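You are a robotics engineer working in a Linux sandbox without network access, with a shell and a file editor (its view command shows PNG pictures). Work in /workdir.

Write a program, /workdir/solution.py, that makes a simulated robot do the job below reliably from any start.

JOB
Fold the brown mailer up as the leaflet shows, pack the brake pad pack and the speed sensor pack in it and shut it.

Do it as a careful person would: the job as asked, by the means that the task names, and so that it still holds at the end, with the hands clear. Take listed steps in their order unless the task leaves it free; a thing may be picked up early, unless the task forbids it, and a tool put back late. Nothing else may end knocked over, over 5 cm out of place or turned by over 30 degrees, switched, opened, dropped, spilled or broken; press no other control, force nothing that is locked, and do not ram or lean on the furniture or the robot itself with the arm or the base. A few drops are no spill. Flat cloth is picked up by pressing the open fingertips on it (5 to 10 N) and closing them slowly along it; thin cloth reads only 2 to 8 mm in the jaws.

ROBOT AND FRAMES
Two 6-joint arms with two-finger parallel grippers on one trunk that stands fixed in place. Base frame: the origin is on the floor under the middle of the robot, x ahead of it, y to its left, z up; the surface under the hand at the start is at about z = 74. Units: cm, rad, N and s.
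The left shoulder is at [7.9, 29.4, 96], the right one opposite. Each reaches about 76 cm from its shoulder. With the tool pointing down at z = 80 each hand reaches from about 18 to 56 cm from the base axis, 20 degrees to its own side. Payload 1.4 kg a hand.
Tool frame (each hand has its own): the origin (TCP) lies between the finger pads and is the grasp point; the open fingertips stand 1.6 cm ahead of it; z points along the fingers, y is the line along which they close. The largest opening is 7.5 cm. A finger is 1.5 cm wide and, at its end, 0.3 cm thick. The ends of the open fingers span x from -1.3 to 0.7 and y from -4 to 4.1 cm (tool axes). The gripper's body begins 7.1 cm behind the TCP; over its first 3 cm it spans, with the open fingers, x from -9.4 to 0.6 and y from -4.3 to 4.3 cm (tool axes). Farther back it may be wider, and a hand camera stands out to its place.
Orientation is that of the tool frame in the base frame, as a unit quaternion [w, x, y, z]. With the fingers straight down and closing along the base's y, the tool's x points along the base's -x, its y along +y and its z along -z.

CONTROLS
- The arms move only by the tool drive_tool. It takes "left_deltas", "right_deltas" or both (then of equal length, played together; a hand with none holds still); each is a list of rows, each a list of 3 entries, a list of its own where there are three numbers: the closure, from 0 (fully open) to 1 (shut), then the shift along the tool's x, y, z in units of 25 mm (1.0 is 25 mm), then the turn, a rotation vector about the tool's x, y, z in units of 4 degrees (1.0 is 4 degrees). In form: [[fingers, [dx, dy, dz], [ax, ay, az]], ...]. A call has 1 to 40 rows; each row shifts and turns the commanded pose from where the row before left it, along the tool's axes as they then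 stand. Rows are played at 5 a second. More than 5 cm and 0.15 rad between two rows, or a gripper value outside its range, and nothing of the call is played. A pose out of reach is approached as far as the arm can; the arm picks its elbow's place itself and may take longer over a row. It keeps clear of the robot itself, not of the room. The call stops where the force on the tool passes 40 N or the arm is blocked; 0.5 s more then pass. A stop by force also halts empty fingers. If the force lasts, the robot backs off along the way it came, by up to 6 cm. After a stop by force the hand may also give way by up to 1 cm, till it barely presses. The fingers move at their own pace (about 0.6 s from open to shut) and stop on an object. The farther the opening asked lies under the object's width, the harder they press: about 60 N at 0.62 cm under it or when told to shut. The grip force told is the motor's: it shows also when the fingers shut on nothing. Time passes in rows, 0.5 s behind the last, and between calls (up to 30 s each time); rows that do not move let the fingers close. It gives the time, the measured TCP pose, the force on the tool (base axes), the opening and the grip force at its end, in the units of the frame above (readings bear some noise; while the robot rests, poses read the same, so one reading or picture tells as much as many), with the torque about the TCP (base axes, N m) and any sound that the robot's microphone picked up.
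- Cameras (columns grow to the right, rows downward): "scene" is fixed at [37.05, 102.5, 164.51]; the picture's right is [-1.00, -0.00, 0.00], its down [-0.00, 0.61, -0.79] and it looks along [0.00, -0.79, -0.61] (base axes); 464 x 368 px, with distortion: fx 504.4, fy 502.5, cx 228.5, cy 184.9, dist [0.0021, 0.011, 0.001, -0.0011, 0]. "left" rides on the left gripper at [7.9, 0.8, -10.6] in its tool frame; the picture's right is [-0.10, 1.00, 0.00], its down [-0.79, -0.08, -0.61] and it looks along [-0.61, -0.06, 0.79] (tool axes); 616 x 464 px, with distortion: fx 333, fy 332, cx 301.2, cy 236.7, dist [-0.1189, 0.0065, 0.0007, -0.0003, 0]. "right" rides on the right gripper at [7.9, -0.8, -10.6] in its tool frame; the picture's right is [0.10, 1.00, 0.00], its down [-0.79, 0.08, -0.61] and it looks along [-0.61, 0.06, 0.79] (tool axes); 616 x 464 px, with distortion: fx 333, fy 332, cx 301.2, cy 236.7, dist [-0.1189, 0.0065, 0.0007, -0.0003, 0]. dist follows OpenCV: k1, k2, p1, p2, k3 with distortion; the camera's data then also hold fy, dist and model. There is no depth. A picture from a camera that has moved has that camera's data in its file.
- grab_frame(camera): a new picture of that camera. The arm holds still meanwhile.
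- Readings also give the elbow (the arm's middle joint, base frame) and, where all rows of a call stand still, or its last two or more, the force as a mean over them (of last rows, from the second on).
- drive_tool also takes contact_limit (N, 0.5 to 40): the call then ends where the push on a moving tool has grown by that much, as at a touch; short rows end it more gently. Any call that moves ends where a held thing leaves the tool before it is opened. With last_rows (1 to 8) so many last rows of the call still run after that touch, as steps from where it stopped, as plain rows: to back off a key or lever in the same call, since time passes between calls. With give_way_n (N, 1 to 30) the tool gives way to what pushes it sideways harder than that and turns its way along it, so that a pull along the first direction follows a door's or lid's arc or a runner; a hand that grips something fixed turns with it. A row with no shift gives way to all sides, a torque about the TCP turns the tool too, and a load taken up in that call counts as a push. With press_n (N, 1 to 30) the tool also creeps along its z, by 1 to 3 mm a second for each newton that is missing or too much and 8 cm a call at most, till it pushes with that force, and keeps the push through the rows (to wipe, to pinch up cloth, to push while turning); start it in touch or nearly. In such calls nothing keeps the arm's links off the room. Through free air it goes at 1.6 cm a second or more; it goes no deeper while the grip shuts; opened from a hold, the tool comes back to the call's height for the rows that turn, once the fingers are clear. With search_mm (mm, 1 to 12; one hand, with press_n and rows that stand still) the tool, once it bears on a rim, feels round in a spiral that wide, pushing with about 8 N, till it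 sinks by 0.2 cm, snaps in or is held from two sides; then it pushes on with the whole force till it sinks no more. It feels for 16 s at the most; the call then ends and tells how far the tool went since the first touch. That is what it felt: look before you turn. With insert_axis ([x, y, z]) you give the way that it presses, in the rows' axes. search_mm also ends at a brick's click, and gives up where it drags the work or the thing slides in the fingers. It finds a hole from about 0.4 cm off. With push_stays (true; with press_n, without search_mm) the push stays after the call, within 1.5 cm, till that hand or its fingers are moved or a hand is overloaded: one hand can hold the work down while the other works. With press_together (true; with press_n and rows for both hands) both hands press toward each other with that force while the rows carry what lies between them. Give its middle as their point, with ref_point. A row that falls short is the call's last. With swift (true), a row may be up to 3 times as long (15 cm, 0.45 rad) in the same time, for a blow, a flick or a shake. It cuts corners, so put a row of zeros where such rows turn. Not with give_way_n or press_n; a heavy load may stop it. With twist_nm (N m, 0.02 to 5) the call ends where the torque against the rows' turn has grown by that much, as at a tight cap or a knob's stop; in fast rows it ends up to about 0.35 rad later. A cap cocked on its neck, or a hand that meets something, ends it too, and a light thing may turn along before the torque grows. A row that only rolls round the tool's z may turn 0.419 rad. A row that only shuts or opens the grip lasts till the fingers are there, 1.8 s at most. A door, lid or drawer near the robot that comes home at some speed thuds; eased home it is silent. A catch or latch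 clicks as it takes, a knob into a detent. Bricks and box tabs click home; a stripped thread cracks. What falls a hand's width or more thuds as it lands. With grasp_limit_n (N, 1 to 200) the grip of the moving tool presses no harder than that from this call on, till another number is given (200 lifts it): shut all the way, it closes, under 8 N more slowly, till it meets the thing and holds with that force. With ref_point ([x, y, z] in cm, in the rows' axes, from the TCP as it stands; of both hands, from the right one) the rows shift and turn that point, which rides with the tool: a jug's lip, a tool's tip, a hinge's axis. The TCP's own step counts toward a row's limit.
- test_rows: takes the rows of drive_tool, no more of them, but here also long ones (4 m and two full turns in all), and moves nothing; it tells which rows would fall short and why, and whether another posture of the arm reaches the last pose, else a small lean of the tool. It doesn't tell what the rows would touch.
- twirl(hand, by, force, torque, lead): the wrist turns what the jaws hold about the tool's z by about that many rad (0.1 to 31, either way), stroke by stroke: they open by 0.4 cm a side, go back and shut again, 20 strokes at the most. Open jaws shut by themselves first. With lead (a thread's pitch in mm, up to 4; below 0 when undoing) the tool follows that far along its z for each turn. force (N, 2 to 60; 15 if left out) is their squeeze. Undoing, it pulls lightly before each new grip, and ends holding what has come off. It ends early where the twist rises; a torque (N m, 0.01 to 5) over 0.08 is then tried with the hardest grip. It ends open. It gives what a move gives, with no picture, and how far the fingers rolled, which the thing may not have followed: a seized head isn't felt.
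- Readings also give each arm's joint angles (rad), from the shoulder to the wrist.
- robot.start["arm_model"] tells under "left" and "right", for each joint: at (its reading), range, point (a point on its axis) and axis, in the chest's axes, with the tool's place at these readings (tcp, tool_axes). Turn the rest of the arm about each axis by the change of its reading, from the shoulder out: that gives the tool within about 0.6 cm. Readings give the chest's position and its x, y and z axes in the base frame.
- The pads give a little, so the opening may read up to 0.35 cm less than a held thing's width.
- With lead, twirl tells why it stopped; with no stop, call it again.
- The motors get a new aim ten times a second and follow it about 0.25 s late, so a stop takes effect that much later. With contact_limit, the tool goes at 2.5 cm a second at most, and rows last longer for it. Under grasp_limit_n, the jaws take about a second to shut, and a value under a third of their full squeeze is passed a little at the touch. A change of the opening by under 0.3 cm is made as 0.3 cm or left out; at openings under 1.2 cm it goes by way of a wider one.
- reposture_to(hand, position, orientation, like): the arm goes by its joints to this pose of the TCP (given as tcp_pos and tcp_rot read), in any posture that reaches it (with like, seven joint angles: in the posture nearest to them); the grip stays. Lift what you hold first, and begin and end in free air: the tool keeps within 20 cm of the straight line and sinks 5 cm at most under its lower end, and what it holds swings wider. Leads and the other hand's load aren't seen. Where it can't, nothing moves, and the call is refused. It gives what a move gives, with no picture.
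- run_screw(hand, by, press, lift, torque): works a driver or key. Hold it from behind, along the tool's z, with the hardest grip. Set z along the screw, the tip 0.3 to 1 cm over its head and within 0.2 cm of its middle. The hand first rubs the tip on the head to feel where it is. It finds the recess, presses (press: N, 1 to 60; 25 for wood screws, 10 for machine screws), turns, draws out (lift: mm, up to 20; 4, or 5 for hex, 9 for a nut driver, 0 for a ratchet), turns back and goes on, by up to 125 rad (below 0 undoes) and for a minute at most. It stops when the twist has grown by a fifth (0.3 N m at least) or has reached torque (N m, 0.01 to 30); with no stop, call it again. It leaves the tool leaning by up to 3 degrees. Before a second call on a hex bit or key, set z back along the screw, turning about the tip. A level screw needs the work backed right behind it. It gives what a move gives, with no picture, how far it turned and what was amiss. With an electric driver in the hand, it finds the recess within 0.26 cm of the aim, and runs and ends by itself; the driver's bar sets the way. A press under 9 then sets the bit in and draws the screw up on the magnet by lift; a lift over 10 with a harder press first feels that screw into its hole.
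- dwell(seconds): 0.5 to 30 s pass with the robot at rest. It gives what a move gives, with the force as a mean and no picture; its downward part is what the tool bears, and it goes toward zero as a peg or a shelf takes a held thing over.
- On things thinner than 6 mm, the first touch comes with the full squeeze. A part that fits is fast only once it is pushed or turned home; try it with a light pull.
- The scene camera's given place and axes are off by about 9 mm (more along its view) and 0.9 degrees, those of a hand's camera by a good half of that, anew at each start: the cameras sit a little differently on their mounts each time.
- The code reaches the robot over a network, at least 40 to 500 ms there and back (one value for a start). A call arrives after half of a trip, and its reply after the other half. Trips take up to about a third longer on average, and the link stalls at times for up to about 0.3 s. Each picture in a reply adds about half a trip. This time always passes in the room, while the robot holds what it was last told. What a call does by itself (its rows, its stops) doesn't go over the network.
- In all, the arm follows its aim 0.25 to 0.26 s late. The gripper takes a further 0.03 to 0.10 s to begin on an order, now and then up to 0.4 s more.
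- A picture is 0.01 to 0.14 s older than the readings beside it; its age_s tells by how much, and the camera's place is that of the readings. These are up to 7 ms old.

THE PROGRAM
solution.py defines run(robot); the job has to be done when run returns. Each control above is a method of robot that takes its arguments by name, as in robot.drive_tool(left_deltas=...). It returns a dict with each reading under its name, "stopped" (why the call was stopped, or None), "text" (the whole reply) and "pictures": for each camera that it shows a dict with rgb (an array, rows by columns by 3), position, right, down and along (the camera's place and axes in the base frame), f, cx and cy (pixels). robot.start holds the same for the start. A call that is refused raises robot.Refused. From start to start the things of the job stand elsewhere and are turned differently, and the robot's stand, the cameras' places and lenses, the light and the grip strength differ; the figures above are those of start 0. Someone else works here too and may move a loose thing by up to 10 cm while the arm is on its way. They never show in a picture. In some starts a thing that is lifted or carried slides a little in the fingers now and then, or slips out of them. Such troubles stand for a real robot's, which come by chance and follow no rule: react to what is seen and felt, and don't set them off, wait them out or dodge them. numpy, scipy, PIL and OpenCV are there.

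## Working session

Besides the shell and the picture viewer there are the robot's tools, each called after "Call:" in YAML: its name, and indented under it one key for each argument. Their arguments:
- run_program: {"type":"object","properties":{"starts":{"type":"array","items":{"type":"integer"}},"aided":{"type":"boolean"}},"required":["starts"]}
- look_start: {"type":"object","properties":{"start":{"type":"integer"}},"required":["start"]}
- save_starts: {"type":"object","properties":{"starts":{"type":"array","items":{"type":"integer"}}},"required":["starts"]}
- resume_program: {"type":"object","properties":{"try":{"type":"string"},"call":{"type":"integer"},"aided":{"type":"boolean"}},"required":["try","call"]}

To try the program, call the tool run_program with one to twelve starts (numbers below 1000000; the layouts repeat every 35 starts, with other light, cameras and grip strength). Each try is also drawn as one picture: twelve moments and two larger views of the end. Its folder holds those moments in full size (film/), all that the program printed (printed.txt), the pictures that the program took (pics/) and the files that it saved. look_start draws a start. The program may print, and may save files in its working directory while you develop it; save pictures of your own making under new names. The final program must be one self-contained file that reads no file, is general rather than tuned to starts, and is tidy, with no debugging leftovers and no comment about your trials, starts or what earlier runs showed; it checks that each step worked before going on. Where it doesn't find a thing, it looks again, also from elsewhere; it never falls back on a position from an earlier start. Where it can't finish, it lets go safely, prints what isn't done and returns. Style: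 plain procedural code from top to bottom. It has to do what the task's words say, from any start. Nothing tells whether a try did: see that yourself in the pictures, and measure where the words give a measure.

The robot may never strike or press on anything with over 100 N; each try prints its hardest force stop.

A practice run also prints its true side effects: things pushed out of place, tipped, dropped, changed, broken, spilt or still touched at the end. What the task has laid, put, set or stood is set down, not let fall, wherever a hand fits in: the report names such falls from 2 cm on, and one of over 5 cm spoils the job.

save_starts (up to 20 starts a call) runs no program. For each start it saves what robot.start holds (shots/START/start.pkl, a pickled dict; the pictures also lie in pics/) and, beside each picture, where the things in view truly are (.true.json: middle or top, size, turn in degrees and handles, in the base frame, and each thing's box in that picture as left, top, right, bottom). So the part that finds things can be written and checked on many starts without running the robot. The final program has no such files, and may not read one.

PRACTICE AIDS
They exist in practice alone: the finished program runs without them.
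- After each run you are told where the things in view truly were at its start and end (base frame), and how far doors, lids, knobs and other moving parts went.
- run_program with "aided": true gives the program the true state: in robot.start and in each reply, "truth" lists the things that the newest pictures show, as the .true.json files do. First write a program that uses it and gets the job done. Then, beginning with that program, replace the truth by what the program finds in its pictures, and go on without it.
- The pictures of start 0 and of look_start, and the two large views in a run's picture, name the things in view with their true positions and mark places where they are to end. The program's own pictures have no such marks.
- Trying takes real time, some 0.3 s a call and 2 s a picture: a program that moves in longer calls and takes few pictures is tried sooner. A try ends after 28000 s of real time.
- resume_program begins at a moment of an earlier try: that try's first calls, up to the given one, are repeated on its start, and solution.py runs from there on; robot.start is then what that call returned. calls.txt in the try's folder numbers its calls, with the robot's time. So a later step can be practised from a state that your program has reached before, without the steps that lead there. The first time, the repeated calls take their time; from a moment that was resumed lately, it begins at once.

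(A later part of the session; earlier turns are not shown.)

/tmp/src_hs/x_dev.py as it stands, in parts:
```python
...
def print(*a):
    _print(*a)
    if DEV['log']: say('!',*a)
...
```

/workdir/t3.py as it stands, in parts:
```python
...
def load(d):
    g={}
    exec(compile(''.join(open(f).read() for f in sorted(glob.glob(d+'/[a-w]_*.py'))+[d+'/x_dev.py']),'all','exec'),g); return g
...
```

```bash
cd /workdir && for r in 135_start13 135_start26 138_start33; do echo == $r; grep -v " obs" runs/$r/log.txt | cut -c1-170 | head -30; ls runs/$r/*.pkl | grep state | tr '\n' ' '; done; ls maps; cat t2.py
```

```text
== 135_start13
t8 r 26 z 80 q0 0.51 CONTACT [0.07, -0.02, -0.01, 0.01, 0.01, 0.0] [[15.0, -25.0, 121.0], [32.0, -15.0, 106.0], [33.0, -15.0, 99.0]]
t17 r 34 z 80 q0 0.66 CONTACT [0.09, -0.0, -0.02, 0.0, -0.0, 0.01] [[19.0, -20.0, 118.0], [36.0, -6.0, 106.0], [37.0, -6.0, 99.0]]
t26 STOP row 3 (right hand): the arm was blocked (upper arm on something outside) 
t26   at right [34.   1.2 80.5] [-166.     1.2    6.5] q [ 0.8  0.9  1.2  1.   0.  -0. ] F [1.8 4.2 0.9] want [0. 0. 0.] the commanded pose is now the measured one
t26 r 42 z 80 q0 0.84 CONTACT [0.15, -0.02, -0.0, 0.0, 0.0, -0.0] [[21.0, -14.0, 113.0], [37.0, 4.0, 106.0], [37.0, 4.0, 99.0]]
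t31 miss r 4.62 [  18.   54. -116.  244.    2.    3.] [59. 77. 22. 73. -0. -0.]
t32 r 50 z 80 q0 0.92 CONTACT [-0.01, -0.08, 0.15, -0.3, 0.01, 0.01] [[23.0, -8.0, 103.0], [38.0, 12.0, 105.0], [39.0, 13.0, 97.0]]
t33 STOP row 2 (right hand): the force on the tool passed its limit at 40 N (the reading 
t33   at right [36.9 10.4 75.5] [-163.1   10.4    1.5] q [ 0.9  1.3  0.5  1.2 -0.   0. ] F [ 9.2 11.8 -3.6] want [0. 0. 0.] adings are from after the stop); the commanded
t36 miss r 1.66 [ 18.  36. -23.  81.   2.   6.] [ 45.  10. 117.  48.  -0.  -1.]
t39 r 26 z 86 q0 0.62 CONTACT [0.06, -0.0, -0.01, 0.01, 0.09, 0.04] [[12.0, -26.0, 122.0], [31.0, -12.0, 112.0], [31.0, -12.0, 104.0]]
t48 r 34 z 86 q0 0.63 CONTACT [0.06, -0.0, -0.01, -0.0, 0.05, -0.04] [[18.0, -22.0, 119.0], [37.0, -7.0, 112.0], [37.0, -7.0, 105.0]]
t57 STOP row 3 (right hand): the arm was blocked (upper arm on something outside) 
t57   at right [34.8  0.6 86.8] [-165.2    0.6   12.8] q [ 0.8  0.8  1.1  1.3 -0.  -0. ] F [3.1 6.8 2.2] want [0. 0. 0.] the commanded pose is now the measured one
t57 r 42 z 86 q0 0.81 CONTACT [0.12, -0.01, -0.02, 0.02, -0.0, -0.0] [[20.0, -15.0, 114.0], [38.0, 4.0, 113.0], [38.0, 4.0, 105.0]]
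t62 miss r 4.61 [  22.   67. -140.  254.    1.   -7.] [59. 70. 23. 73. -0.  1.]
t63 r 50 z 86 q0 0.92 CONTACT [-0.01, -0.02, 0.2, -0.25, -0.0, -0.0] [[23.0, -8.0, 104.0], [38.0, 11.0, 106.0], [38.0, 12.0, 99.0]]
t65 STOP row 7 (right hand): the force on the tool passed its limit at 40 N (the reading 
t65   at right [36.1 12.  79.6] [-163.9   12.     5.6] q [ 1.   1.3  0.5  1.3 -0.  -0. ] F [ 2.1  4.2 -2.1] want [0. 0. 0.] adings are from after the stop); the commanded
t66 STOP row 2 (right hand): the force on the tool passed its limit at 40 N (the reading 
t66   at right [35.8 11.5 79.2] [-164.2   11.5    5.2] q [ 1.   1.3  0.5  1.3 -0.  -0. ] F [ 2.5  3.4 -1.8] want [0. 0. 0.] adings are from after the stop); the commanded
== 135_start26
t10 r 26 z 80 q0 0.37 CONTACT [0.05, 0.0, 0.0, 0.0, 0.01, -0.0] [[16.0, -26.0, 121.0], [34.0, -19.0, 105.0], [34.0, -19.0, 98.0]]
t21 r 34 z 80 q0 0.56 CONTACT [0.11, -0.02, -0.01, 0.0, -0.0, -0.0] [[20.0, -22.0, 118.0], [39.0, -10.0, 107.0], [39.0, -10.0, 99.0]]
t33 r 42 z 80 q0 0.53 CONTACT [0.07, -0.01, 0.01, 0.01, -0.0, -0.01] [[25.0, -19.0, 113.0], [46.0, -7.0, 106.0], [46.0, -7.0, 99.0]]
t40 r 50 z 80 q0 0.92 CONTACT [-0.01, -0.02, 0.07, -0.01, -0.01, 0.01] [[23.0, -8.0, 101.0], [38.0, 12.0, 104.0], [38.0, 12.0, 96.0]]
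t51 r 26 z 86 q0 0.51 CONTACT [0.07, -0.01, 0.0, -0.0, 0.03, 0.0] [[12.0, -27.0, 122.0], [32.0, -15.0, 112.0], [33.0, -15.0, 104.0]]
t63 r 34 z 86 q0 0.49 CONTACT [0.04, -0.01, -0.01, -0.01, 0.1, -0.06] [[18.0, -23.0, 119.0], [40.0, -12.0, 112.0], [40.0, -12.0, 105.0]]
t75 r 42 z 86 q0 0.51 CONTACT [0.06, -0.0, 0.01, -0.0, -0.0, -0.01] [[25.0, -20.0, 114.0], [46.0, -7.0, 112.0], [46.0, -7.0, 104.0]]
t84 r 50 z 86 q0 0.68 CONTACT [-0.01, -0.04, 0.08, -0.03, -0.0, 0.01] [[27.0, -13.0, 104.0], [46.0, 2.0, 110.0], [46.0, 3.0, 103.0]]
t109 STOP row 2 (right hand): the arm was blocked (hand on something outside) 
t109   at right [ 29.1 -18.5  91.6] [-170.9  -18.5   17.6] q [ 0.5  0.1  1.9  1.1 -0.  -0. ] F [-0.6  0.3  0.9] want [0. 0. 0.] ommanded pose is now the measured one
t109 r 26 z 92 q0 0.46 CONTACT [0.13, 0.01, -0.0, -0.01, -0.0, -0.01] [[11.0, -27.0, 122.0], [33.0, -16.0, 117.0], [33.0, -16.0, 110.0]]
t111 STOP row 3 (right hand): the arm was blocked (hand on something outside) 
t111   at right [ 29.2 -18.6  91.5] [-170.8  -18.6   17.5] q [ 0.5  0.1  1.9  1.1 -0.  -0. ] F [-3.  -2.8 -1. ] want [0. 0. 0.] ommanded pose is now the measured one
t123 r 34 z 92 q0 0.39 CONTACT [0.06, -0.01, -0.01, 0.0, 0.16, -0.04] [[18.0, -25.0, 120.0], [41.0, -16.0, 118.0], [42.0, -16.0, 111.0]]
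t137 STOP row 3 (right hand): the arm was blocked (forearm on something outside) 
t137   at right [ 44.1 -12.6  94.1] [-155.9  -12.6   20.1] q [ 0.4  0.8  0.8  1.5 -0.  -0. ] F [-8.3  0.1  0.3] want [0. 0. 0.] e commanded pose is now the measured one
t137 r 42 z 92 q0 0.43 CONTACT [0.1, -0.06, 0.0, 0.0, -0.0, -0.0] [[25.0, -22.0, 115.0], [47.0, -11.0, 120.0], [47.0, -11.0, 113.0]]
t142 miss r 1.74 [-21. -16. -16.  32.  -8.   4.] [61. 69. 16. 86.  0. -0.]
t143 r 50 z 92 q0 0.93 CONTACT [-0.0, -0.0, 0.05, -0.03, -0.0, 0.01] [[22.0, -9.0, 106.0], [36.0, 10.0, 114.0], [37.0, 11.0, 107.0]]
t156 r 26 z 98 q0 0.49 CONTACT [0.04, -0.0, 0.0, 0.0, 0.06, -0.0] [[11.0, -28.0, 122.0], [33.0, -16.0, 124.0], [33.0, -16.0, 116.0]]
t171 r 34 z 98 q0 0.27 CONTACT [0.06, -0.02, 0.0, 0.04, 0.03, -0.09] [[18.0, -27.0, 120.0], [42.0, -20.0, 124.0], [42.0, -20.0, 117.0]]
t172 STOP row 3 (right hand): the arm was blocked (forearm on something outside) 
t172   at right [ 36.9 -19.1  98.2] [-163.1  -19.1   24.2] q [ 0.3  0.4  1.2  1.5  0.  -0.1] F [2.7 4.5 2.1] want [0. 0. 0.] e commanded pose is now the measured one
t183 STOP row 3 (right hand): the arm was blocked (forearm on something outside) 
t183   at right [ 52.1 -10.1  96.5] [-147.9  -10.1   22.5] q [ 0.4  1.   0.4  1.5 -0.  -0. ] F [-6.  -2.4 -3.7] want [0. 0. 0.] e commanded pose is now the measured one
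t183 r 42 z 98 q0 0.40 CONTACT [0.07, -0.04, 0.09, -0.05, -0.0, -0.0] [[28.0, -21.0, 111.0], [48.0, -12.0, 123.0], [51.0, -11.0, 116.0]]
t189 r 50 z 98 q0 0.92 CONTACT [-0.01, -0.05, 0.09, -0.03, -0.0, -0.01] [[21.0, -10.0, 109.0], [35.0, 8.0, 120.0], [36.0, 10.0, 112.0]]
== 138_start33
t19  pack brake (array([23.9, 60.5, 73.8]), 145, np.float64(1.7), np.float64(0.39)) ([23.5, 59.7, 74.8], 145.0)
t19  pack speed (array([51.9, 31.6, 73.8]), -1, np.float64(1.7), np.float64(0.43)) ([51.4, 31.2, 74.8], 0.0)
t19 places [ 48.   10.  159.5] [ 43.    6.  -86.4]
t33 plan left 1.00 [ 0. -1.  0.] tilt0 az0 
t38  pack speed (array([53.8, 27.4, 73.9]), 2, np.float64(1.7), np.float64(0.12)) ([53.7, 25.7, 74.8], 2.0)
t38 ! set the speed sensor pack aside: the pack has moved
t46 MARK set the speed sensor pack aside call 28
t46 plan left 1.00 [ 0. -1.  0.] tilt2 az90 
t51  pack speed (array([55.6, 23.1, 73.9]), 5, np.float64(1.7), np.float64(0.21)) ([54.9, 23.1, 74.8], 3.0)
t51 ! set the speed sensor pack aside: the pack has moved
t119 MARK set the speed sensor pack aside call 52
t119 plan left 0.88 [ 0. -1.  0.] tilt8 az90 
t131  pack speed (array([55.5, 22.9, 73.9]), 3, np.float64(1.7), np.float64(0.14)) ([54.9, 23.1, 74.8], 3.0)
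t155  pack speed (array([ 9.9, 65.9, 73.9]), 84, np.float64(1.7), np.float64(0.15)) ([9.5, 65.3, 74.8], 84.0)
t226 MARK set the speed sensor pack aside call 90
t226 plan left 0.48 [-3. 14.  0.] tilt15 az90 | [12.  0.  0.] tilt28 az120
t298 MARK turn the blank call 110
t298 plan left 0.90 [-12.   0.   0.] tilt15 az60 | [12.  0.  0.] tilt28 az90
t305 ! turn the blank: the mailer is not where it was
t314 MARK turn the blank call 119
t314 plan left 0.23 [-12.   0.   0.] tilt15 az120 | [12.  0.  0.] tilt15 az120
t331 ! turn the blank: the mailer is not where it was
t355 MARK turn the blank call 135
t355 plan left 0.89 [-12.   0.   0.] tilt15 az60 | [12.  0.  0.] tilt28 az90
t361 ! turn the blank: the mailer is not where it was
t370 MARK turn the blank call 144
t370 plan left 0.24 [-12.   0.   0.] tilt15 az120 | [12.  0.  0.] tilt15 az120
t387 ! turn the blank: the mailer is not where it was
t411 MARK turn the blank call 160
t411 plan left 0.23 [-12.   0.   0.] tilt15 az120 | [12.  0.  0.] tilt15 az120
runs/138_start33/state_110.pkl runs/138_start33/state_119.pkl runs/138_start33/state_135.pkl runs/138_start33/state_144.pkl runs/138_start33/state_160.pkl runs/138_start33/state_176.pkl runs/138_start33/state_193.pkl runs/138_start33/state_211.pkl runs/138_start33/state_228.pkl runs/138_start33/state_245.pkl runs/138_start33/state_269.pkl runs/138_start33/state_28.pkl runs/138_start33/state_315.pkl runs/138_start33/state_360.pkl runs/138_start33/state_378.pkl runs/138_start33/state_397.pkl runs/138_start33/state_444.pkl runs/138_start33/state_490.pkl runs/138_start33/state_52.pkl runs/138_start33/state_90.pkl 0.pkl
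1.pkl
10.pkl
11.pkl
12.pkl
13.pkl
14.pkl
15.pkl
16.pkl
17.pkl
18.pkl
19.pkl
2.pkl
20.pkl
21.pkl
22.pkl
23.pkl
25.pkl
27.pkl
28.pkl
29.pkl
3.pkl
30.pkl
31.pkl
32.pkl
33.pkl
34.pkl
4.pkl
5.pkl
6.pkl
7.pkl
8.pkl
9.pkl
exec(open('/workdir/off.py').read())
import sys
from multiprocessing import Pool
def one(n):
    global dev_plan, say
    out=[]
    def say(*a): pass
    def dev_plan(p): out.append('%.1f'%p['score'])
    layout(n); S['why']=0
    try:
        for st in STAGES[:-1]: st(); out.append('|')
        swing_lid()
    except Hitch as h: out.append(str(h))
    return '%d %s home %s'%(n,' '.join(out),S['home'])
if __name__=='__main__':
    with Pool(6) as p:
        for r in p.map(one,[int(a) for a in sys.argv[1:]]): print(r)
```

```bash
cd /workdir && sed -n 140,317p src/a_arm.py
```

```text
        return 0 * q
    (p, R), (moved, turned) = forward(hand, q[..., None, :]), forward(hand, q[..., None, :] + 1e-5 * np.eye(6))
    twist = (turned @ np.swapaxes(R, -1, -2))[..., [2, 0, 1], [1, 2, 0]]
    return ((moved - p + TIP * (turned - R)[..., 2]) @ force[:3] / 100 + twist @ force[3:]) / 1e-5 / STIFFNESS


def listen(reply):
    S["clicks"] += str(reply.get("heard")).count("click")
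    return reply


def take_readings(reply):
    S["reply"] = listen(reply)
    for hand in HANDS:
        arm, j, side = S[hand], reply[hand + "_joint angles"], SIDE[hand]
        arm["q"] = np.array([-side * j[0], j[1], j[3], j[4], side * (j[5] - np.pi / 2), side * j[6]])
        arm["opening"], arm["squeeze"] = reply[hand + "_opening"], reply[hand + "_finger_force"]
        arm.setdefault("aim", arm["q"].copy())
        arm.setdefault("asked", arm["opening"])
        pull = arm["aim"] - arm["q"] - effort(hand, arm["q"], arm["force"])
        arm["lag"] = np.clip(pull / np.where(pull > 0, DRAG_UP, DRAG_DOWN), -1, 1)


def set_up(robot):
    S.clear()
    S.update(robot=robot, box=np.array([200.0, 0, 0]), home=np.array([43.0, 0, -90]), folds=dict(FLAT), packs={}, clicks=0, fixed={}, attempt=0,
             inside=np.full(GRID.shape[:2], 99.0), apart=np.full(GRID.shape[:2], 99.0),
             spread=np.diag(np.r_[np.zeros(FOLDS.stop), ERROR_SPREAD, ERROR_SPREAD] ** 2))
    for hand in HANDS:
        S[hand] = {"errors": ERROR_MEAN.copy(), "force": np.zeros(6), "load": 0.0, "whites": [], "outmost": 2.0}
    take_readings(robot.start)


def pose_of(hand):
    """Where the fingertips truly are, and the tool's axes."""
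    p, R = true_pose(hand, S[hand]["q"], S[hand]["lag"])
    return p + TIP * R[:, 2], R


def rows_for(aims):
    """For each hand, the rows that take it through its list of (motor aim, opening), and the aims before and after each row."""
    count = max(len(steps) for steps in aims.values())
    steps = {hand: [(S[hand]["aim"], None)] + list(s) + [s[-1]] * (count - len(s)) for hand, s in aims.items()}
    rows, ends = {hand: [] for hand in aims}, {hand: [s[0]] for hand, s in steps.items()}
    for k in range(count):
        parts = 1
        for hand, s in steps.items():
            (p0, R0), (p1, R1) = forward(hand, s[k][0]), forward(hand, s[k + 1][0])
            parts = max(parts, int(max(np.linalg.norm(p1 - p0) / 4.6, np.linalg.norm(unspin(R0.T @ R1)) / 0.14)) + 1)
        for hand, s in steps.items():
            between, closure = np.linspace(s[k][0], s[k + 1][0], parts + 1), float(np.clip(1 - s[k + 1][1] / JAW, 0, 1))
            for q0, q1 in zip(between[:-1], between[1:]):
                (p0, R0), (p1, R1) = forward(hand, q0), forward(hand, q1)
                rows[hand].append([closure, (R0.T @ (p1 - p0) / 2.5).tolist(), (np.degrees(unspin(R0.T @ R1)) / 4).tolist()])
                ends[hand].append((q1, s[k + 1][1]))
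    return rows, ends


def take_stop(reason, moving):
    """A stop takes the load off both hands; after a harmless one, a hand that was holding the work takes it up again."""
    # A light pinch reads as a lost thing, and a hard push together with the joints' friction as an overload.
    pushing_hard = [hand + " hand): the force" for hand in HANDS if np.linalg.norm(S[hand]["force"][:3]) > 14.5]
    S["harmless"] = any(why in reason for why in ["left the tool", "blocked"] + pushing_hard)
    holding = {hand: [(q, S[hand]["asked"]) for q in np.linspace(S[hand]["q"], S[hand]["aim"], 6)[1:]]
               for hand in HANDS if S["harmless"] and hand not in moving and S[hand]["force"].any()}
    for hand in HANDS:
        S[hand].update(aim=S[hand]["q"].copy(), force=S[hand]["force"] * (hand in holding))
    if holding and not play(holding):
        S["harmless"] = False


def play(aims):
    """Plays, for each hand named, a list of (motor aim, opening). Says whether all of it was played."""
    rows, ends = rows_for(aims)
    total = len(next(iter(rows.values())))
    for first in range(0, total, 40):
        reply = S["robot"].drive_tool(**{hand + "_deltas": rows[hand][first:first + 40] for hand in rows})
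        short = re.search(r"as far as the arm can: row (\d+).*?short by ([\d.]+) cm", reply["text"])
        played = first + int(short[1]) if short else min(first + 40, total)
        for hand in rows:
            (before, _), (aim, asked) = ends[hand][played - 1:played + 1]
            missed = min(float(short[2]) / (2.5 * np.linalg.norm(rows[hand][played - 1][1]) + 0.01), 1) if short else 0
            S[hand].update(aim=aim + missed * (before - aim), asked=asked)
        take_readings(reply)
        dev_reply(reply)
        if reply["stopped"]:
            take_stop(reply["stopped"], rows)
            return False
        if short:
            S["harmless"] = False
            for hand in rows:
                S[hand]["force"] = np.zeros(6)
            return False
    return True


def within_limits(q):
    return np.clip(q, [-2.5, -1.5, 0.27, -1.53, -1.53, -2.05], [2.5, 2.05, 3.04, 1.53, 1.53, 2.05])


def against_friction(hand, route):
    """For a route of (posture, opening, force), motor aims that lead each joint by its friction and its load."""
    arm = S[hand]
    lag, before, aims = arm["lag"], arm["q"], []
    for q, opening, force in route:
        lag = np.clip(lag + (q - before) / 0.003, -1, 1)
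        before, arm["force"] = q, force
        lead = lag * (np.where(lag > 0, DRAG_UP, DRAG_DOWN) + BACKLASH) + effort(hand, q, force)
        aims.append((within_limits(q + lead), opening))
    return aims


def stop(tip, R=np.eye(3), opening=0.0, force=(0, 0, 0), step=1.5, exact=0.0, **more):
    """A point on a hand's way: step is its pace there in cm a row, exact how near it has to come."""
    return dict(tip=np.asarray(tip, float), R=R, opening=opening, force=np.r_[force, 0, 0, 0.0][:6], step=step, exact=exact, **more)


def route_through(hand, way):
    route, last = [], stop(*pose_of(hand), opening=S[hand]["asked"], force=S[hand]["force"])
    for goal in way:
        swing = unspin(last["R"].T @ goal["R"])
        rows = max(np.linalg.norm(goal["tip"] - last["tip"]) / goal["step"], np.linalg.norm(swing) / min(0.13, 0.1 * goal["step"]),
                   np.linalg.norm(goal["force"] - last["force"]) / 3, abs(goal["opening"] - last["opening"]) / goal["step"] / 1.5)
        rows = goal.get("rows", int(rows) + 1)
        for t in np.arange(1, rows + 1) / rows:
            tip, opening, force = [last[key] + (goal[key] - last[key]) * t for key in ("tip", "opening", "force")]
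            R = last["R"] @ spin(swing * t)
            q, room = joints_for(hand, tip - TIP * R[:, 2], R)
            if room < -0.1:
                raise Hitch("a pose is out of the %s arm's reach" % hand)
            route.append((q, opening, force))
        last = goal
    return route


def move(hand, way):
    """Takes the fingertips along a way of stops. Says whether nothing stopped them."""
    first = 0
    for k, goal in enumerate(way):
        if goal["exact"] or goal.get("pause") or S.get('verbose',0)>1 or k == len(way) - 1:
            for _ in range(3):
                aims = against_friction(hand, route_through(hand, way[first:k + 1]))
                if play({hand: aims + aims[-1:] * int(goal.get("pause", 0) / 0.2)}):
                    break
                first += int(np.argmin([np.linalg.norm(pose_of(hand)[0] - s["tip"]) for s in way[first:k + 1]]))
                if not S["harmless"] or np.linalg.norm(pose_of(hand)[0] - way[first]["tip"]) > 3:
                    return False
            if goal["exact"]:
                settle(hand, goal)
            dev_stop(hand, goal)
            if np.linalg.norm(pose_of(hand)[0] - goal["tip"]) > goal.get("near", 99):
                return False
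            first = k + 1
    return True


def settle(hand, goal, tries=4):
    """Corrects each joint by what it still misses."""
    arm = S[hand]
    wanted = joints_for(hand, goal["tip"] - TIP * goal["R"][:, 2], goal["R"])[0]
    for _ in range(tries):
        if not goal["exact"] < np.linalg.norm(pose_of(hand)[0] - goal["tip"]) < goal.get("mend", 1.2):
            break
        miss = wanted - (arm["q"] - BACKLASH * arm["lag"])
        drag = np.where(miss > 0, DRAG_UP, -DRAG_DOWN)
        rest = arm["q"] + effort(hand, arm["q"], arm["force"])
        aim = np.where((arm["aim"] - rest) / drag > 0.4, arm["aim"] + miss, rest + miss + 0.8 * drag)
        aim = np.where(np.abs(miss) > [0.0012, 0.0015, 0.0015, 0.003, 0.004, 0.01], aim, arm["aim"])
        if not play({hand: [(within_limits(aim), arm["asked"])]}):
            break


def jaws(hand, opening, rows=2):
    play({hand: [(S[hand]["aim"], opening)] * rows})


def wait(seconds):
    take_readings(S["robot"].dwell(seconds=seconds))
```

```bash
cd /workdir && cat src/i_packs.py; grep -n "def gap_to_things" -A8 src/*.py; cat > t.py <<'E'
import glob,pickle,re
res={}
for d in sorted(glob.glob('runs/1[34]*_start*')):
    f=sorted(glob.glob(d+'/state_*.pkl'),key=lambda s:int(re.findall(r'\d+',s)[-1]))
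    if f:
        S=pickle.load(open(f[0],'rb')); n=int(d.split('start')[1])%35
        res.setdefault(n,[]).append((S['left'].get('outmost'),S['right'].get('outmost'),S['home'].round().tolist()))
for n in sorted(res): print(n,res[n][-2:])
E
python3 t.py
```

```text
# ---------------------------------------------------------------- the packs

def at_pack(x, y, yaw, height, **more):
    """The stop of a hand over a pack that lies, in the mailer's frame, with its length along a heading."""
    return stop([x, y, 0.45 + height], turn("z", yaw - 90), sway=0.03, **more)


def pose_in_mailer(pack):
    return np.r_[to_mailer(pack["at"])[:2], pack["yaw"] - S["box"][2]]


def find_pack(name):
    """Makes sure that a pack's place is known, by looking from here or else from elsewhere."""
    if name in S["packs"] or seek_pack(name, [look(hand) for hand in HANDS]) or note_pack(name, views_round(2)):
        return
    if not any(seek_pack(name, look_round(headings)) for headings in SWEEPS):
        raise Hitch("the %s is not to be seen" % name)


def taking_way(name, pose, height):
    width, more = S["packs"][name]["size"][1], dict(grip=(name,), touch=("base",))
    gape = min(width + 2.6, JAW)
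    return [at_pack(*pose, 7, opening=gape), at_pack(*pose, 2.6, opening=gape, exact=0.25, **more),
            at_pack(*pose, 0.1, opening=gape, step=0.4, pause=0.2, near=1.1, **more), at_pack(*pose, 0.1, opening=width - 0.55, rows=4, pause=0.2, **more),
            at_pack(*pose, height, opening=width - 0.55, **more)]


def putting_way(name, pose, floor, height):
    width, more = S["packs"][name]["size"][1], dict(grip=(name,), touch=("base",))
    way = [at_pack(*pose, z, opening=width - 0.55, exact=0.25, **more) for z in (height, floor + 1.1)]
    way[1]["near"] = 1.2
    way.append(at_pack(*pose, floor, opening=width - 0.55, step=0.4, **more))
    return way + [at_pack(*pose, z, opening=width + 0.9, **more) for z in (floor, floor + 1, max(height, 8))]


def between(a, b):
    """Some stops on the straight way from one stop to another."""
    return [dict(a, tip=a["tip"] + t * (b["tip"] - a["tip"]), R=a["R"] @ spin(t * unspin(a["R"].T @ b["R"]))) for t in (0.25, 0.5, 0.75)]


def plan_carry(name, goals, height, least=0.15):
    """How a hand takes a pack to the first of some goals (x, y, heading, floor) that it can: (plan, turn, goal), or None."""
    start, options = pose_in_mailer(S["packs"][name]), shifted(straddles([1, 0, 0], np.arange(-45, 46, 2.5)), [(0, -1, 0, 0)])
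    takes = [(half, taking_way(name, start + [0, 0, half], height)) for half in (0, 180)]
    takes = [(half, way) for half, way in takes if any(rate(hand, way, options, 1) for hand in HANDS)]
    for goal in goals if takes else []:
        plans = [(best_plan(way + between(way[-1], put[0]) * (height < 5) + put, options), half, goal)
                 for half, way in takes for put in [putting_way(name, goal[:3], goal[3], height)]]
        plans = [plan for plan in plans if plan[0] and plan[0]["score"] > least]
        if plans:
            return max(plans, key=lambda plan: plan[0]["score"] - plan[0]["cost"])


def carry_pack(name, plan, half, goal, height):
    """Takes a pack, as it is seen from above it, and sets it down, as it is seen in the hand."""
    hand, expected = plan["hand"], pose_in_mailer(S["packs"][name]) + [0, 0, half]
    dev_plan(plan)
    travel(hand, in_room(plan, taking_way(name, expected, height))[0])
    if not note_pack(name, [look(hand)]):
        raise Hitch("the pack is not where it was")
    change = pose_in_mailer(S["packs"][name]) - expected
    change[2] = wrap(2 * change[2]) / 2
    if np.abs(change * [1, 1, 0.2]).max() > 3:
        raise Hitch("the pack has moved")
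    take, put = taking_way(name, expected + change, height), putting_way(name, goal[:3], goal[3], height)
    del S["packs"][name]
    go(plan, take[1:-1])
    if abs(S[hand]["opening"] - take[-1]["opening"] - 0.4) > 0.7 or S[hand]["squeeze"] < 8:
        raise Hitch("the fingers did not close on the pack")
    S[hand]["load"] = 3.5
    go(plan, take[-1:])
    if height > 5:
        travel(hand, in_room(plan, put)[0])
        view = look(hand)
        track([view, look(OTHER[hand])])
        tip = pose_of(hand)[0]
        sight = sight_pack(name, developed(view), tip[2] - 0.55, True)
        slid = to_mailer(sight["at"]) - to_mailer(tip) + plan["shift"] + [0, 0, 0.55] if sight["miss"] < 0.5 else np.zeros(3)
        slid[1] -= np.clip(slid[1], -0.3, 0.4)
        dev_note("slid", slid, sight)
        put = [dict(s, tip=s["tip"] - np.clip(slid, [0, -3, -1], [0, 3, 0])) for s in put]
    go(plan, put[:1])
    if S[hand]["squeeze"] < 8:
        raise Hitch("the pack has slipped out")
    go(plan, put[1:3])
    S[hand]["load"] = 0.0
    go(plan, [dict(put[3], rows=3)] + put[4:])


def sliding_way(name, toward, aside=0.0):
    """A fingertip, pressing on a pack so far from its middle, slides it by a step in the mailer's frame."""
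    pack = S["packs"][name]
    end, more = turn("z", pose_in_mailer(pack)[2])[:, 0], dict(grip=(name,), sway=0.03, folds={})
    top = to_mailer(pack["at"]) + pack["size"][2] * UP + aside * end * np.sign(end @ toward)
    return [stop(top + 6 * UP, **more), stop(top + UP, exact=0.3, **more), stop(top, step=0.3, **more), stop(top, force=-5 * UP, **more),
            stop(top + toward, force=3 * unit(toward) - 5 * UP, step=0.8, **more), stop(top + toward, **more), stop(top + toward + 6 * UP, **more)]


def from_shoulder(places):
    """The level lines to some places from the nearer shoulder."""
    return places[:, :2] - np.c_[6 + 0 * places[:, 0], 30 * np.sign(places[:, 1])]


def draw_nearer(name):
    """Slides a pack that no hand can take toward where one can."""
    at = S["packs"][name]["at"]
    places = at + 11 * turn("z", np.arange(0, 360, 15)[:, None])[..., 0]
    room = np.min([S["inside"][cell(places)], S["apart"][cell(places)], gap_to_chest(places)], 0)
    cost = np.abs(np.linalg.norm(from_shoulder(places), axis=1) - 34) + 2 * np.maximum(10 - room, 0)
    way = sliding_way(name, (places[cost.argmin()] - at) @ box_frame(S["box"])[1], 1.5)
    plan = choose(way, pokes([1, 0], range(0, 360, 30), (0, 20, 35, 50), 0))
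    del S["packs"][name]
    travel(plan["hand"], in_room(plan, way)[0])
    go(plan, way[1:])


def in_the_way(places):
    """Whether packs at some places would be in the way of the mailer or the hands."""
    return np.min([np.linalg.norm(places[..., :2] - middle, axis=-1) for middle in S["needed"]], 0) < 31


def park(name):
    """Sets a pack aside, where it is out of the way and easy to take again."""
    find_pack(name)
    places, goals = GRID[::3, ::3].reshape(-1, 3), []
    reach = from_shoulder(places)
    cost = np.linalg.norm(places - S["packs"][name]["at"], axis=1) / 4 + np.abs(np.linalg.norm(reach, axis=1) - 36)
    fine = (S["inside"][cell(places)] > 7) & (S["apart"][cell(places)] > 7) & ~in_the_way(places) & (cost < 45) & (places[:, 0] > 8)
    for other, pack in S["packs"].items():
        fine &= (other == name) | (np.linalg.norm(places - pack["at"], axis=1) > 13)
    for shift in ((2.5, 0, 0), (-2.5, 0, 0), (0, 2.5, 0), (0, -2.5, 0)):
        fine &= ~in_the_way(places + shift)
    for k in [k for k in np.argsort(cost) if fine[k]][:60:2]:
        goals.append(np.r_[to_mailer(places[k])[:2], np.degrees(np.arctan2(reach[k, 1], reach[k, 0])) - S["box"][2], 0.0])
    carry = plan_carry(name, goals, 2.8, 0.55) or plan_carry(name, goals, 2.8)
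    if carry:
        carry_pack(name, *carry, 2.8)
    else:
        draw_nearer(name)
    find_pack(name)


def in_box(name):
    return name in S["packs"] and (np.abs(to_mailer(S["packs"][name]["at"])) < [7, 3.2, 2.6]).all()


def stowed(name):
    """Whether a pack lies in the box and leaves room for the tuck behind the front wall."""
    return in_box(name) and to_mailer(S["packs"][name]["at"])[1] - PACKS[name][0] / 2 > -5.0


def push_back(name):
    """Slides a pack in the box away from the front wall, while the other hand holds the box."""
    x, y, _ = to_mailer(S["packs"][name]["at"])
    way = sliding_way(name, np.array([0, 0.6 - y, 0]), (0, -1, 1)[S["attempt"] % 3])
    del S["packs"][name]
    plan, _ = steady_across(1 if x > 0 else -1, way, pokes([0, 1], range(-90, 91, 15), (0, 10, 20, 30, 40), 15, 15))
    follow(plan, way)
    let_go(plan["other"]["hand"], 3.5)


def put_in(name, side):
    """Lays a pack in one half of the box."""
    find_pack(name)
    if stowed(name):
        return
    if in_box(name):
        push_back(name)
    else:
        carry = plan_carry(name, [np.array([2.95 * side, 0.5, 90, 0.3])], 9)
        if not carry:
            return park(name) if near_to(S["home"], 1.5) else carry_box(S["home"])
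        carry_pack(name, *carry, 9)
    withdraw()
    find_pack(name)
src/d_model.py:79:def gap_to_things(points):
src/d_model.py-80-    """How far points are from the things that are no part of the job; these are low or lean away."""
src/d_model.py-81-    return S["apart"][cell(points)] + 0.45 * (points[..., 2] - TABLE)
src/d_model.py-82-
src/d_model.py-83-
src/d_model.py-84-def distance_out(mask):
src/d_model.py-85-    """How far each cell is outside a region; below 0 within it."""
src/d_model.py-86-    mask = mask.astype(np.uint8)
src/d_model.py-87-    return np.clip(cv2.distanceTransform(1 - mask, cv2.DIST_L2, 5) - cv2.distanceTransform(mask, cv2.DIST_L2, 5), -99, 99)
10 [(2.0, 2.0, [41.0, 0.0, -90.0])]
11 [(2.0, 0.7, [41.0, 0.0, -90.0])]
12 [(2.0, 0.7, [41.0, 0.0, -90.0])]
13 [(2.0, -0.8, [42.0, 1.0, -89.0])]
14 [(2.0, 0.7, [41.0, 0.0, -90.0])]
15 [(2.0, 2.0, [42.0, -6.0, -94.0])]
16 [(2.0, 0.7, [41.0, 0.0, -90.0])]
17 [(2.0, 0.7, [41.0, 0.0, -90.0])]
18 [(2.0, 0.7, [41.0, 0.0, -90.0])]
19 [(2.0, 2.0, [41.0, 0.0, -90.0])]
20 [(2.0, 2.0, [41.0, 0.0, -90.0]), (2.0, 0.7, [41.0, 0.0, -90.0])]
21 [(2.0, 0.7, [41.0, 0.0, -90.0])]
22 [(2.0, 2.0, [47.0, -9.0, -95.0]), (2.0, 2.0, [47.0, -9.0, -95.0])]
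23 [(2.0, 2.0, [42.0, -6.0, -94.0])]
25 [(2.0, 0.7, [41.0, 0.0, -90.0]), (2.0, 0.7, [41.0, 0.0, -90.0])]
27 [(2.0, 2.0, [44.0, -6.0, -94.0]), (2.0, 2.0, [44.0, -6.0, -94.0])]
28 [(2.0, 0.7, [41.0, 0.0, -90.0])]
29 [(2.0, 0.7, [41.0, 0.0, -90.0])]
30 [(2.0, 0.7, [41.0, 0.0, -90.0])]
31 [(2.0, 0.7, [41.0, 0.0, -90.0])]
32 [(2.0, 0.7, [41.0, 0.0, -90.0])]
33 [(2.0, -0.8, [43.0, 6.0, -86.0])]
34 [(2.0, 0.7, [41.0, 0.0, -90.0])]
```

```bash
cd /workdir && cp -r src old/src_144 && cat runs/144_*/log.txt | grep " plan " | awk '{printf "%.1f\n",$4}' | sort | uniq -c | tr '\n' ';'; echo; sed -n '/t226 plan/,/t390/p' runs/138_start33/log.txt | cut -c1-170; cat ob.py | head -30; grep -n "^GRID" -A6 src/d_model.py
```

```text
      1 0.1;      5 0.3;     10 0.4;      6 0.5;      5 0.6;     14 0.7;     21 0.8;     30 0.9;    145 1.0;
t226 plan left 0.48 [-3. 14.  0.] tilt15 az90 | [12.  0.  0.] tilt28 az120
t242  obs93 lr 0.71  [ 26.5  26.3 -27.1] err[ 0.4 -0.2 -0.1] top-=98/0 inner-=98/0 
t254  obs97 lr 0.87  [ 26.4  26.4 -27.1] err[ 0.3 -0.1 -0.3] inner+=5/0 
t298  obs110 lr 0.74  [  49.6    9.9 -100.2] err[ 0.2 -0.5 -0.5] fe-=117/0 top-=99/0 inner-=99/0 
t298 MARK turn the blank call 110
t298 plan left 0.90 [-12.   0.   0.] tilt15 az60 | [12.  0.  0.] tilt28 az90
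t305  obs113 lr 0.12 LOST [  49.6    9.9 -100.2] err[ 0.2 -0.5 -0.5] top-=99/0 inner-=99/0 fe-=117/0 
t305 ! turn the blank: the mailer is not where it was
t314  obs119 lr 0.74  [  49.5    9.9 -100. ] err[ 0.1 -0.5 -0.3] fe-=117/0 top-=99/0 inner-=99/0 
t314 MARK turn the blank call 119
t314 plan left 0.23 [-12.   0.   0.] tilt15 az120 | [12.  0.  0.] tilt15 az120
t324  obs122 lr 0.66  [  49.5    9.8 -100.3] err[ 0.1 -0.6 -0.6] inner+=6/-0 fe-=119/0 
t331  obs125 lr 0.54 LOST [  49.5    9.8 -100.3] err[ 0.1 -0.6 -0.6] top-=98/0 inner-=98/0 inner+=6/-0 fe-=119/0 
t331 ! turn the blank: the mailer is not where it was
t355  obs135 lr 0.75  [  49.5    9.8 -100.4] err[ 0.1 -0.6 -0.7] fe-=120/0 top-=98/0 inner-=98/0 
t355 MARK turn the blank call 135
t355 plan left 0.89 [-12.   0.   0.] tilt15 az60 | [12.  0.  0.] tilt28 az90
t361  obs138 lr 0.12 LOST [  49.5    9.8 -100.4] err[ 0.1 -0.6 -0.6] top-=98/0 inner-=98/0 fe-=120/0 
t361 ! turn the blank: the mailer is not where it was
t370  obs144 lr 0.75  [  49.5    9.8 -100.2] err[ 0.1 -0.6 -0.5] fe-=120/0 top-=98/0 inner-=98/0 
t370 MARK turn the blank call 144
t370 plan left 0.24 [-12.   0.   0.] tilt15 az120 | [12.  0.  0.] tilt15 az120
t380  obs147 lr 0.65  [  49.5    9.7 -100.4] err[ 0.1 -0.7 -0.7] inner+=6/-0 fe-=120/0 
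t387  obs150 lr 0.53 LOST [  49.5    9.7 -100.4] err[ 0.1 -0.7 -0.7] top-=95/0 inner-=95/0 inner+=6/-0 fe-=120/0 
t387 ! turn the blank: the mailer is not where it was
t411  obs160 lr 0.74  [  49.5    9.7 -100.3] err[ 0.1 -0.7 -0.6] fe-=120/0 top-=95/0 inner-=95/0 
t411 MARK turn the blank call 160
t411 plan left 0.23 [-12.   0.   0.] tilt15 az120 | [12.  0.  0.] tilt15 az120
t421  obs163 lr 0.64  [  49.5    9.8 -100.4] err[ 0.1 -0.6 -0.6] inner+=6/-0 fe-=121/0 
t428  obs166 lr 0.53 LOST [  49.5    9.8 -100.4] err[ 0.1 -0.6 -0.6] top-=93/0 inner+=6/-0 inner-=94/0 fe-=121/0 
t428 ! turn the blank: the mailer is not where it was
t452  obs176 lr 0.74  [  49.5    9.7 -100.4] err[ 0.1 -0.7 -0.7] fe-=121/0 top-=93/0 inner-=94/0 
t452 MARK turn the blank call 176
t452 plan left 0.89 [-12.   0.   0.] tilt15 az60 | [12.  0.  0.] tilt28 az90
t461  obs179 lr 0.67  [  49.4    9.7 -100.6] err[ 0.  -0.7 -0.9] top-=93/0 inner-=94/0 fe-=121/0 
t470  obs182 lr 0.78  [  49.4    9.8 -100.4] err[ 0.  -0.6 -0.6] top-=93/0 inner-=94/0 inner+=5/-0 fe-=122/0 
t501  obs193 lr 0.78  [  47.6   11.4 -126.1] err[ 0.  -0.7 -0.6] fe-=122/0 top-=94/0 inner-=93/0 inner+=5/-0 
t501 MARK turn the blank call 193
t501 plan left 0.22 [ 5. -8.  0.] tilt15 az90 | [ 3. 14.  0.] tilt28 az120
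t510  obs196 lr 0.82  [  47.7   11.5 -126.1] err[ 0.1 -0.6 -0.6] inner+=6/-0 
t521  obs200 lr 0.73  [  47.7   11.6 -125.9] err[ 0.1 -0.5 -0.5] inner+=6/-0 
t551  obs211 lr 0.82  [  47.6    9.  -165.6] err[-0.2 -0.7 -0.7] inner+=6/-0 fe-=122/0 top-=96/0 
t551 MARK turn the blank call 211
t551 plan left 0.50 [ 5. -8.  0.] tilt15 az150 | [ 3. 14.  0.] tilt28 az150
t560  obs214 lr 0.74  [  47.7    9.1 -165.5] err[-0.1 -0.6 -0.7] inner+=5/-0 
t566  obs217 lr 0.68  [  47.8    9.2 -165.4] err[ 0.  -0.5 -0.7] inner+=4/-0 
t580 travel left 79 -0.12
t594  obs228 lr 0.78  [  47.9   10.2 -182.9] err[ 0.2 -0.5 -0.8] inner+=4/-0 fe-=124/0 top-=100/0 
t594 MARK turn the blank call 228
t594 plan left 0.48 [11. -8.  0.] tilt0 az0 | [-3. 14.  0.] tilt28 az150
t602  obs231 lr 0.73  [  47.9   10.3 -182.6] err[ 0.2 -0.4 -0.5] top-=103/0 inner-=90/0 
t608  obs234 lr 0.63  [  47.9   10.3 -182.6] err[ 0.2 -0.5 -0.6] inner+=4/-0 
t634  obs245 lr 0.78  [  48.     9.8 -198.5] err[ 0.2 -0.4 -0.5] inner+=4/-0 fe-=122/0 
t634 MARK turn the blank call 245
t704  obs269 lllllrrrrr 0.71  [  47.9    9.7 -198.5] err[ 0.1 -0.5 -0.6] fe-=121/0 top-=105/0 
t704 DONE lay_out tuck=2 inner+=3 fe-=121 top-=105 inner-=86
t704 MARK lay_out call 269
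t704 plan left 0.74 [0. 0. 0.] tilt90 az120 | [3.  9.2 0. ] tilt50 az-120
t714  obs272 lr 0.65  [  47.9    9.8 -198.5] err[ 0.2 -0.4 -0.6]  
t722 STOP row 9 (right hand): the arm was blocked 
t722   at right [41.9  2.4 74.5] [3.4 9.  0.5] q [ 0.9  0.7  2.2 -0.7 -0.1  1. ] F [-1.6 -1.3  5.3] want [  0.   0. -20.] sured one
t724 STOP row 9 (right hand): the arm was blocked 
t724   at right [42.3  2.8 74.7] [3.1 8.5 0.7] q [ 0.9  0.7  2.2 -0.7 -0.1  1. ] F [-0.4 -1.   5. ] want [  0.   0. -20.] sured one
t728 STOP row 10 (right hand): the arm was blocked 
t728   at right [42.   2.5 74.7] [3.3 8.8 0.7] q [ 0.9  0.7  2.2 -0.7 -0.1  1. ] F [-1.7 -3.3  4.2] want [  0.   0. -20.] asured one
t733  obs283 lr 0.61  [  48.     9.6 -198.7] err[ 0.3 -0.6 -0.9] fe-=119/0 
t752  obs295 lr 0.26 LOST [  48.     9.6 -198.7] err[ 1.5  3.4 -1.3] back=18/0 fe-=119/0 base=18/0 
t754  obs298 lr 0.25 LOST [  48.     9.6 -198.7] err[ 1.5  3.4 -1.3] back=18/0 fe-=119/0 base=18/0 
t757  obs301 lr 0.28 LOST [  48.     9.6 -198.7] err[ 1.5  3.4 -1.3] back=18/0 fe-=119/0 base=18/0 
t759  obs304 lr 0.31 LOST [  48.     9.6 -198.7] err[ 1.5  3.4 -1.3] back=18/0 fe-=119/0 base=18/0 
t759 ! raise the front and back walls: the front wall's edge does not come up
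t784  obs315 lr 0.75  [  46.2    5.6 -197.5] err[ 0.1 -0.4 -0.5] front=0/-0 fe-=118/0 back=3/0 base=2/0 
t784 MARK raise the front and back walls call 315
t784 plan left 0.37 [0. 0. 0.] tilt90 az130 | [3.  8.4 0. ] tilt50 az-120
t795  obs319 lr 0.65  [  46.2    5.6 -197.6] err[ 0.1 -0.4 -0.7]  
t799 STOP row 10 (right hand): the arm was blocked 
t799   at right [40.7 -1.1 74.6] [3.2 8.  0.6] q [ 0.8  0.7  2.4 -0.8 -0.   1. ] F [1.4 0.9 4. ] want [  0.   0. -20.] asured one
t802 STOP row 9 (right hand): the arm was blocked 
t802   at right [40.8 -1.  74.6] [3.1 7.9 0.6] q [ 0.8  0.7  2.4 -0.8 -0.   1. ] F [ 0.9 -2.2  5.6] want [  0.   0. -20.] sured one
t805 STOP row 9 (right hand): the arm was blocked 
t805   at right [40.8 -1.  74.7] [3.1 7.9 0.7] q [ 0.8  0.7  2.4 -0.8 -0.   1. ] F [-0.2  0.   2.9] want [  0.   0. -20.] sured one
t810  obs326 lr 0.62  [  46.3    5.6 -197.7] err[ 0.2 -0.4 -0.6] fe-=117/0 
t820 STOP row 5 (left hand): the force on the tool passed its limit at 40 N (the readings 
t820   at left [44.6 11.9 74.7] [ 3.6 -5.4  0.7] q [-0.3  0.9  1.5  0.7 -0.3  0. ] F [-2.7 -2.9  1.9] want [ -3.6 -11.4  -3. ] dings are from after the stop); the command
t826 miss l 2.06 [-30.  16.  33. -77. -29.  67.] [  6.  42. 109.  -6. -54.  17.]
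t826  obs340 lr 0.26 LOST [  46.3    5.6 -197.7] err[ 1.6  4.3 -4.2] back=18/-0 fe-=117/0 base=18/0 
t828  obs343 lr 0.29 LOST [  46.3    5.6 -197.7] err[ 1.6  4.3 -4.2] back=18/-0 fe-=117/0 base=18/0 
t831  obs346 lr 0.21 LOST [  46.3    5.6 -197.7] err[ 1.6  4.3 -4.2] back=18/-0 fe-=117/0 base=18/0 
t833  obs349 lr 0.35 LOST [  46.3    5.6 -197.7] err[ 1.6  4.3 -4.2] back=18/-0 fe-=117/0 base=18/0 
t833 ! raise the front and back walls: the front wall's edge does not come up
t856  obs360 lr 0.74  [  44.5    1.1 -193.8] err[-0.1 -0.2 -0.4] front=0/0 back=2/0 fe-=117/0 base=1/0 
t856 MARK raise the front and back walls call 360
t856 plan left 0.42 [11. -8.  0.] tilt15 az180 | [-4.  3.  0.] tilt28 az-150
t869  obs364 lr 0.63  [  44.5    0.9 -193.7] err[-0.1 -0.3 -0.3] top-=109/0 fe-=117/0 inner-=87/-0 
t875  obs367 lr 0.52 LOST [  44.5    0.9 -193.7] err[-0.1 -0.4 -0.3] top-=109/0 fe-=117/0 
t875 ! raise the front and back walls: the mailer is not where it was
t899  obs378 lr 0.76  [  44.5    1.2 -193.5] err[-0.1 -0.1 -0.1] front=0/0 fe-=117/0 back=1/0 base=1/0 
t899 MARK raise the front and back walls call 378
t899 plan left 0.41 [ 5. -8.  0.] tilt28 az90 | [-4.  3.  0.] tilt28 az-150
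t911  obs382 lr 0.63  [  44.5    1.  -193.6] err[-0.1 -0.2 -0.2] top-=111/0 fe-=117/0 inner-=87/-0 
t918  obs385 lr 0.62  [  44.6    0.9 -193.9] err[-0.1 -0.3 -0.5] top-=111/0 fe-=115/0 inner-=87/-0 
t951  obs397 lr 0.78  [  48.7    9.9 -196.1] err[ 0.1 -0.4 -0.5] front=0/0 fe-=115/1 back=3/0 base=3/0 
t951 MARK raise the front and back walls call 397
t951 plan left 0.75 [0. 0. 0.] tilt90 az120 | [3.  9.2 0. ] tilt50 az-120
t962  obs400 lr 0.67  [  48.8    9.9 -196.1] err[ 0.2 -0.3 -0.5]  
t969 STOP row 10 (right hand): the arm was blocked 
t969   at right [43.4  2.1 74.6] [2.9 9.  0.6] q [ 0.8  0.7  2.2 -0.7 -0.   1. ] F [ 0.9 -0.4  2.8] want [  0.   0. -20.] asured one
t972 STOP row 9 (right hand): the arm was blocked 
t972   at right [43.5  2.3 74.8] [2.9 8.8 0.8] q [ 0.8  0.7  2.2 -0.7 -0.   1. ] F [ 0.1 -1.8  3.6] want [  0.   0. -20.] sured one
t975 STOP row 10 (right hand): the arm was blocked 
t975   at right [43.4  2.3 74.8] [3.  8.8 0.8] q [ 0.8  0.7  2.2 -0.7 -0.   1. ] F [ 0.7 -0.8  4.7] want [  0.   0. -20.] asured one
t980  obs410 lr 0.60  [  48.8   10.  -195.9] err[ 0.2 -0.3 -0.3] fe-=111/1 
t1001  obs424 lr 0.23 LOST [  48.8   10.  -195.9] err[ 1.3  3.9 -1.4] back=18/0 fe-=111/1 base=18/0 
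t1003  obs427 lr 0.19 LOST [  48.8   10.  -195.9] err[ 1.3  3.9 -1.4] back=18/0 fe-=111/1 base=18/0 
t1006  obs430 lr 0.29 LOST [  48.8   10.  -195.9] err[ 1.3  3.9 -1.4] back=18/0 fe-=111/1 base=18/0 
t1008  obs433 lr 0.29 LOST [  48.8   10.  -195.9] err[ 1.3  3.9 -1.4] back=18/0 fe-=111/1 base=18/0 
t1008 ! raise the front and back walls: the front wall's edge does not come up
t1033  obs444 lr 0.75  [  46.7    5.1 -193.9] err[ 0.1 -0.4 -0.4] front=0/0 fe-=111/1 back=2/0 base=1/0 
t1033 MARK raise the front and back walls call 444
t1033 plan left 0.44 [0. 0. 0.] tilt90 az130 | [5.  9.2 0. ] tilt50 az-120
t1045  obs448 lr 0.68  [  46.7    5.3 -194. ] err[ 0.2 -0.3 -0.5] front=4/0 
t1049 STOP row 10 (right hand): the arm was blocked 
t1049   at right [39.6 -1.9 74.6] [5.2 8.7 0.6] q [ 0.8  0.6  2.5 -0.9  0.   1.1] F [0.9 0.5 2.9] want [  0.   0. -20.] asured one
t1052 STOP row 10 (right hand): the arm was blocked 
t1052   at right [39.6 -2.  74.7] [5.1 8.8 0.7] q [ 0.8  0.6  2.5 -0.9  0.   1. ] F [-0.5 -1.   3.8] want [  0.   0. -20.] asured one
t1055 STOP row 9 (right hand): the arm was blocked 
t1055   at right [39.5 -2.  74.6] [5.2 8.8 0.6] q [ 0.8  0.6  2.5 -0.9  0.   1. ] F [ 0.6 -1.3  5.2] want [  0.   0. -20.] sured one
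t1060  obs455 lr 0.63  [  46.6    5.2 -193.8] err[ 0.2 -0.3 -0.4] front=4/0 fe-=110/0 
t1082  obs470 lr 0.20 LOST [  46.6    5.2 -193.8] err[ 0.9  2.4 -2.1] back=18/0 front=4/-0 fe-=110/0 base=18/0 
t1084  obs473 lr 0.17 LOST [  46.6    5.2 -193.8] err[ 0.9  2.4 -2.1] back=18/0 front=4/-0 fe-=110/0 base=18/0 
t1087  obs476 lr 0.19 LOST [  46.6    5.2 -193.8] err[ 0.9  2.4 -2.1] back=18/0 front=4/-0 fe-=110/0 base=18/0 
t1089  obs479 lr 0.22 LOST [  46.6    5.2 -193.8] err[ 0.9  2.4 -2.1] back=18/0 front=4/-0 fe-=110/0 base=18/0 
t1089 ! raise the front and back walls: the front wall's edge does not come up
t1114  obs490 lr 0.77  [  45.4    2.4 -191.5] err[ 0.  -0.2 -0.2] front=0/-0 fe-=110/0 back=1/0 base=1/0 
t1114 MARK raise the front and back walls call 490
t1114 GAVE UP could not raise the front and back walls
t1114 ! GAVE UP could not raise the front and back walls
t1126   TRUE end [  45.3    2.6 -191.2] top-?=116 inner-?=83
# usage: ob.py RUN call... : pictures of observations with the believed edges
import glob; exec(compile(''.join(open(f).read() for f in sorted(glob.glob('/workdir/src/[a-w]_*.py'))+['/workdir/src/x_dev.py']),'all','exec'))
import sys
ims=[]; run=run_dir(sys.argv[1]); 
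for c in sys.argv[2:]:
    d=pickle.load(open(run+'/obs_%04d.pkl'%int(c),'rb')); S.clear(); S.update(d['S']); S['reply']={'t':0}; S['robot']=None
    for r in d['raws']:
        v=cook(r); im=cv2.imdecode(r['picture']['rgb'],1)[:,:,::-1].copy(); e=seen_edges(v,*placed(S['box'],S['folds']))
        for uv,rim in zip(e['uv'],e['rim']): cv2.circle(im,tuple(int(a) for a in uv),1,(0,255,0) if rim else (0,200,255),-1)
        ims.append(cv2.resize(im[::-1,::-1],(462,348),interpolation=cv2.INTER_AREA))
while len(ims)%3: ims.append(0*ims[0])
cv2.imwrite('v/a.png',np.vstack([np.hstack(ims[i:i+3]) for i in range(0,len(ims),3)]))
71:GRID = np.stack(np.meshgrid(np.arange(-20, 105.0), np.arange(-90, 91.0), TABLE, indexing="ij"), -1)[:, :, 0]
72-
73-
74-def cell(points):
75-    cells = np.clip(np.round(np.asarray(points)[..., :2] - GRID[0, 0, :2]), 0, np.array(GRID.shape[:2]) - 1).astype(int)
76-    return cells[..., 0], cells[..., 1]
77-
```

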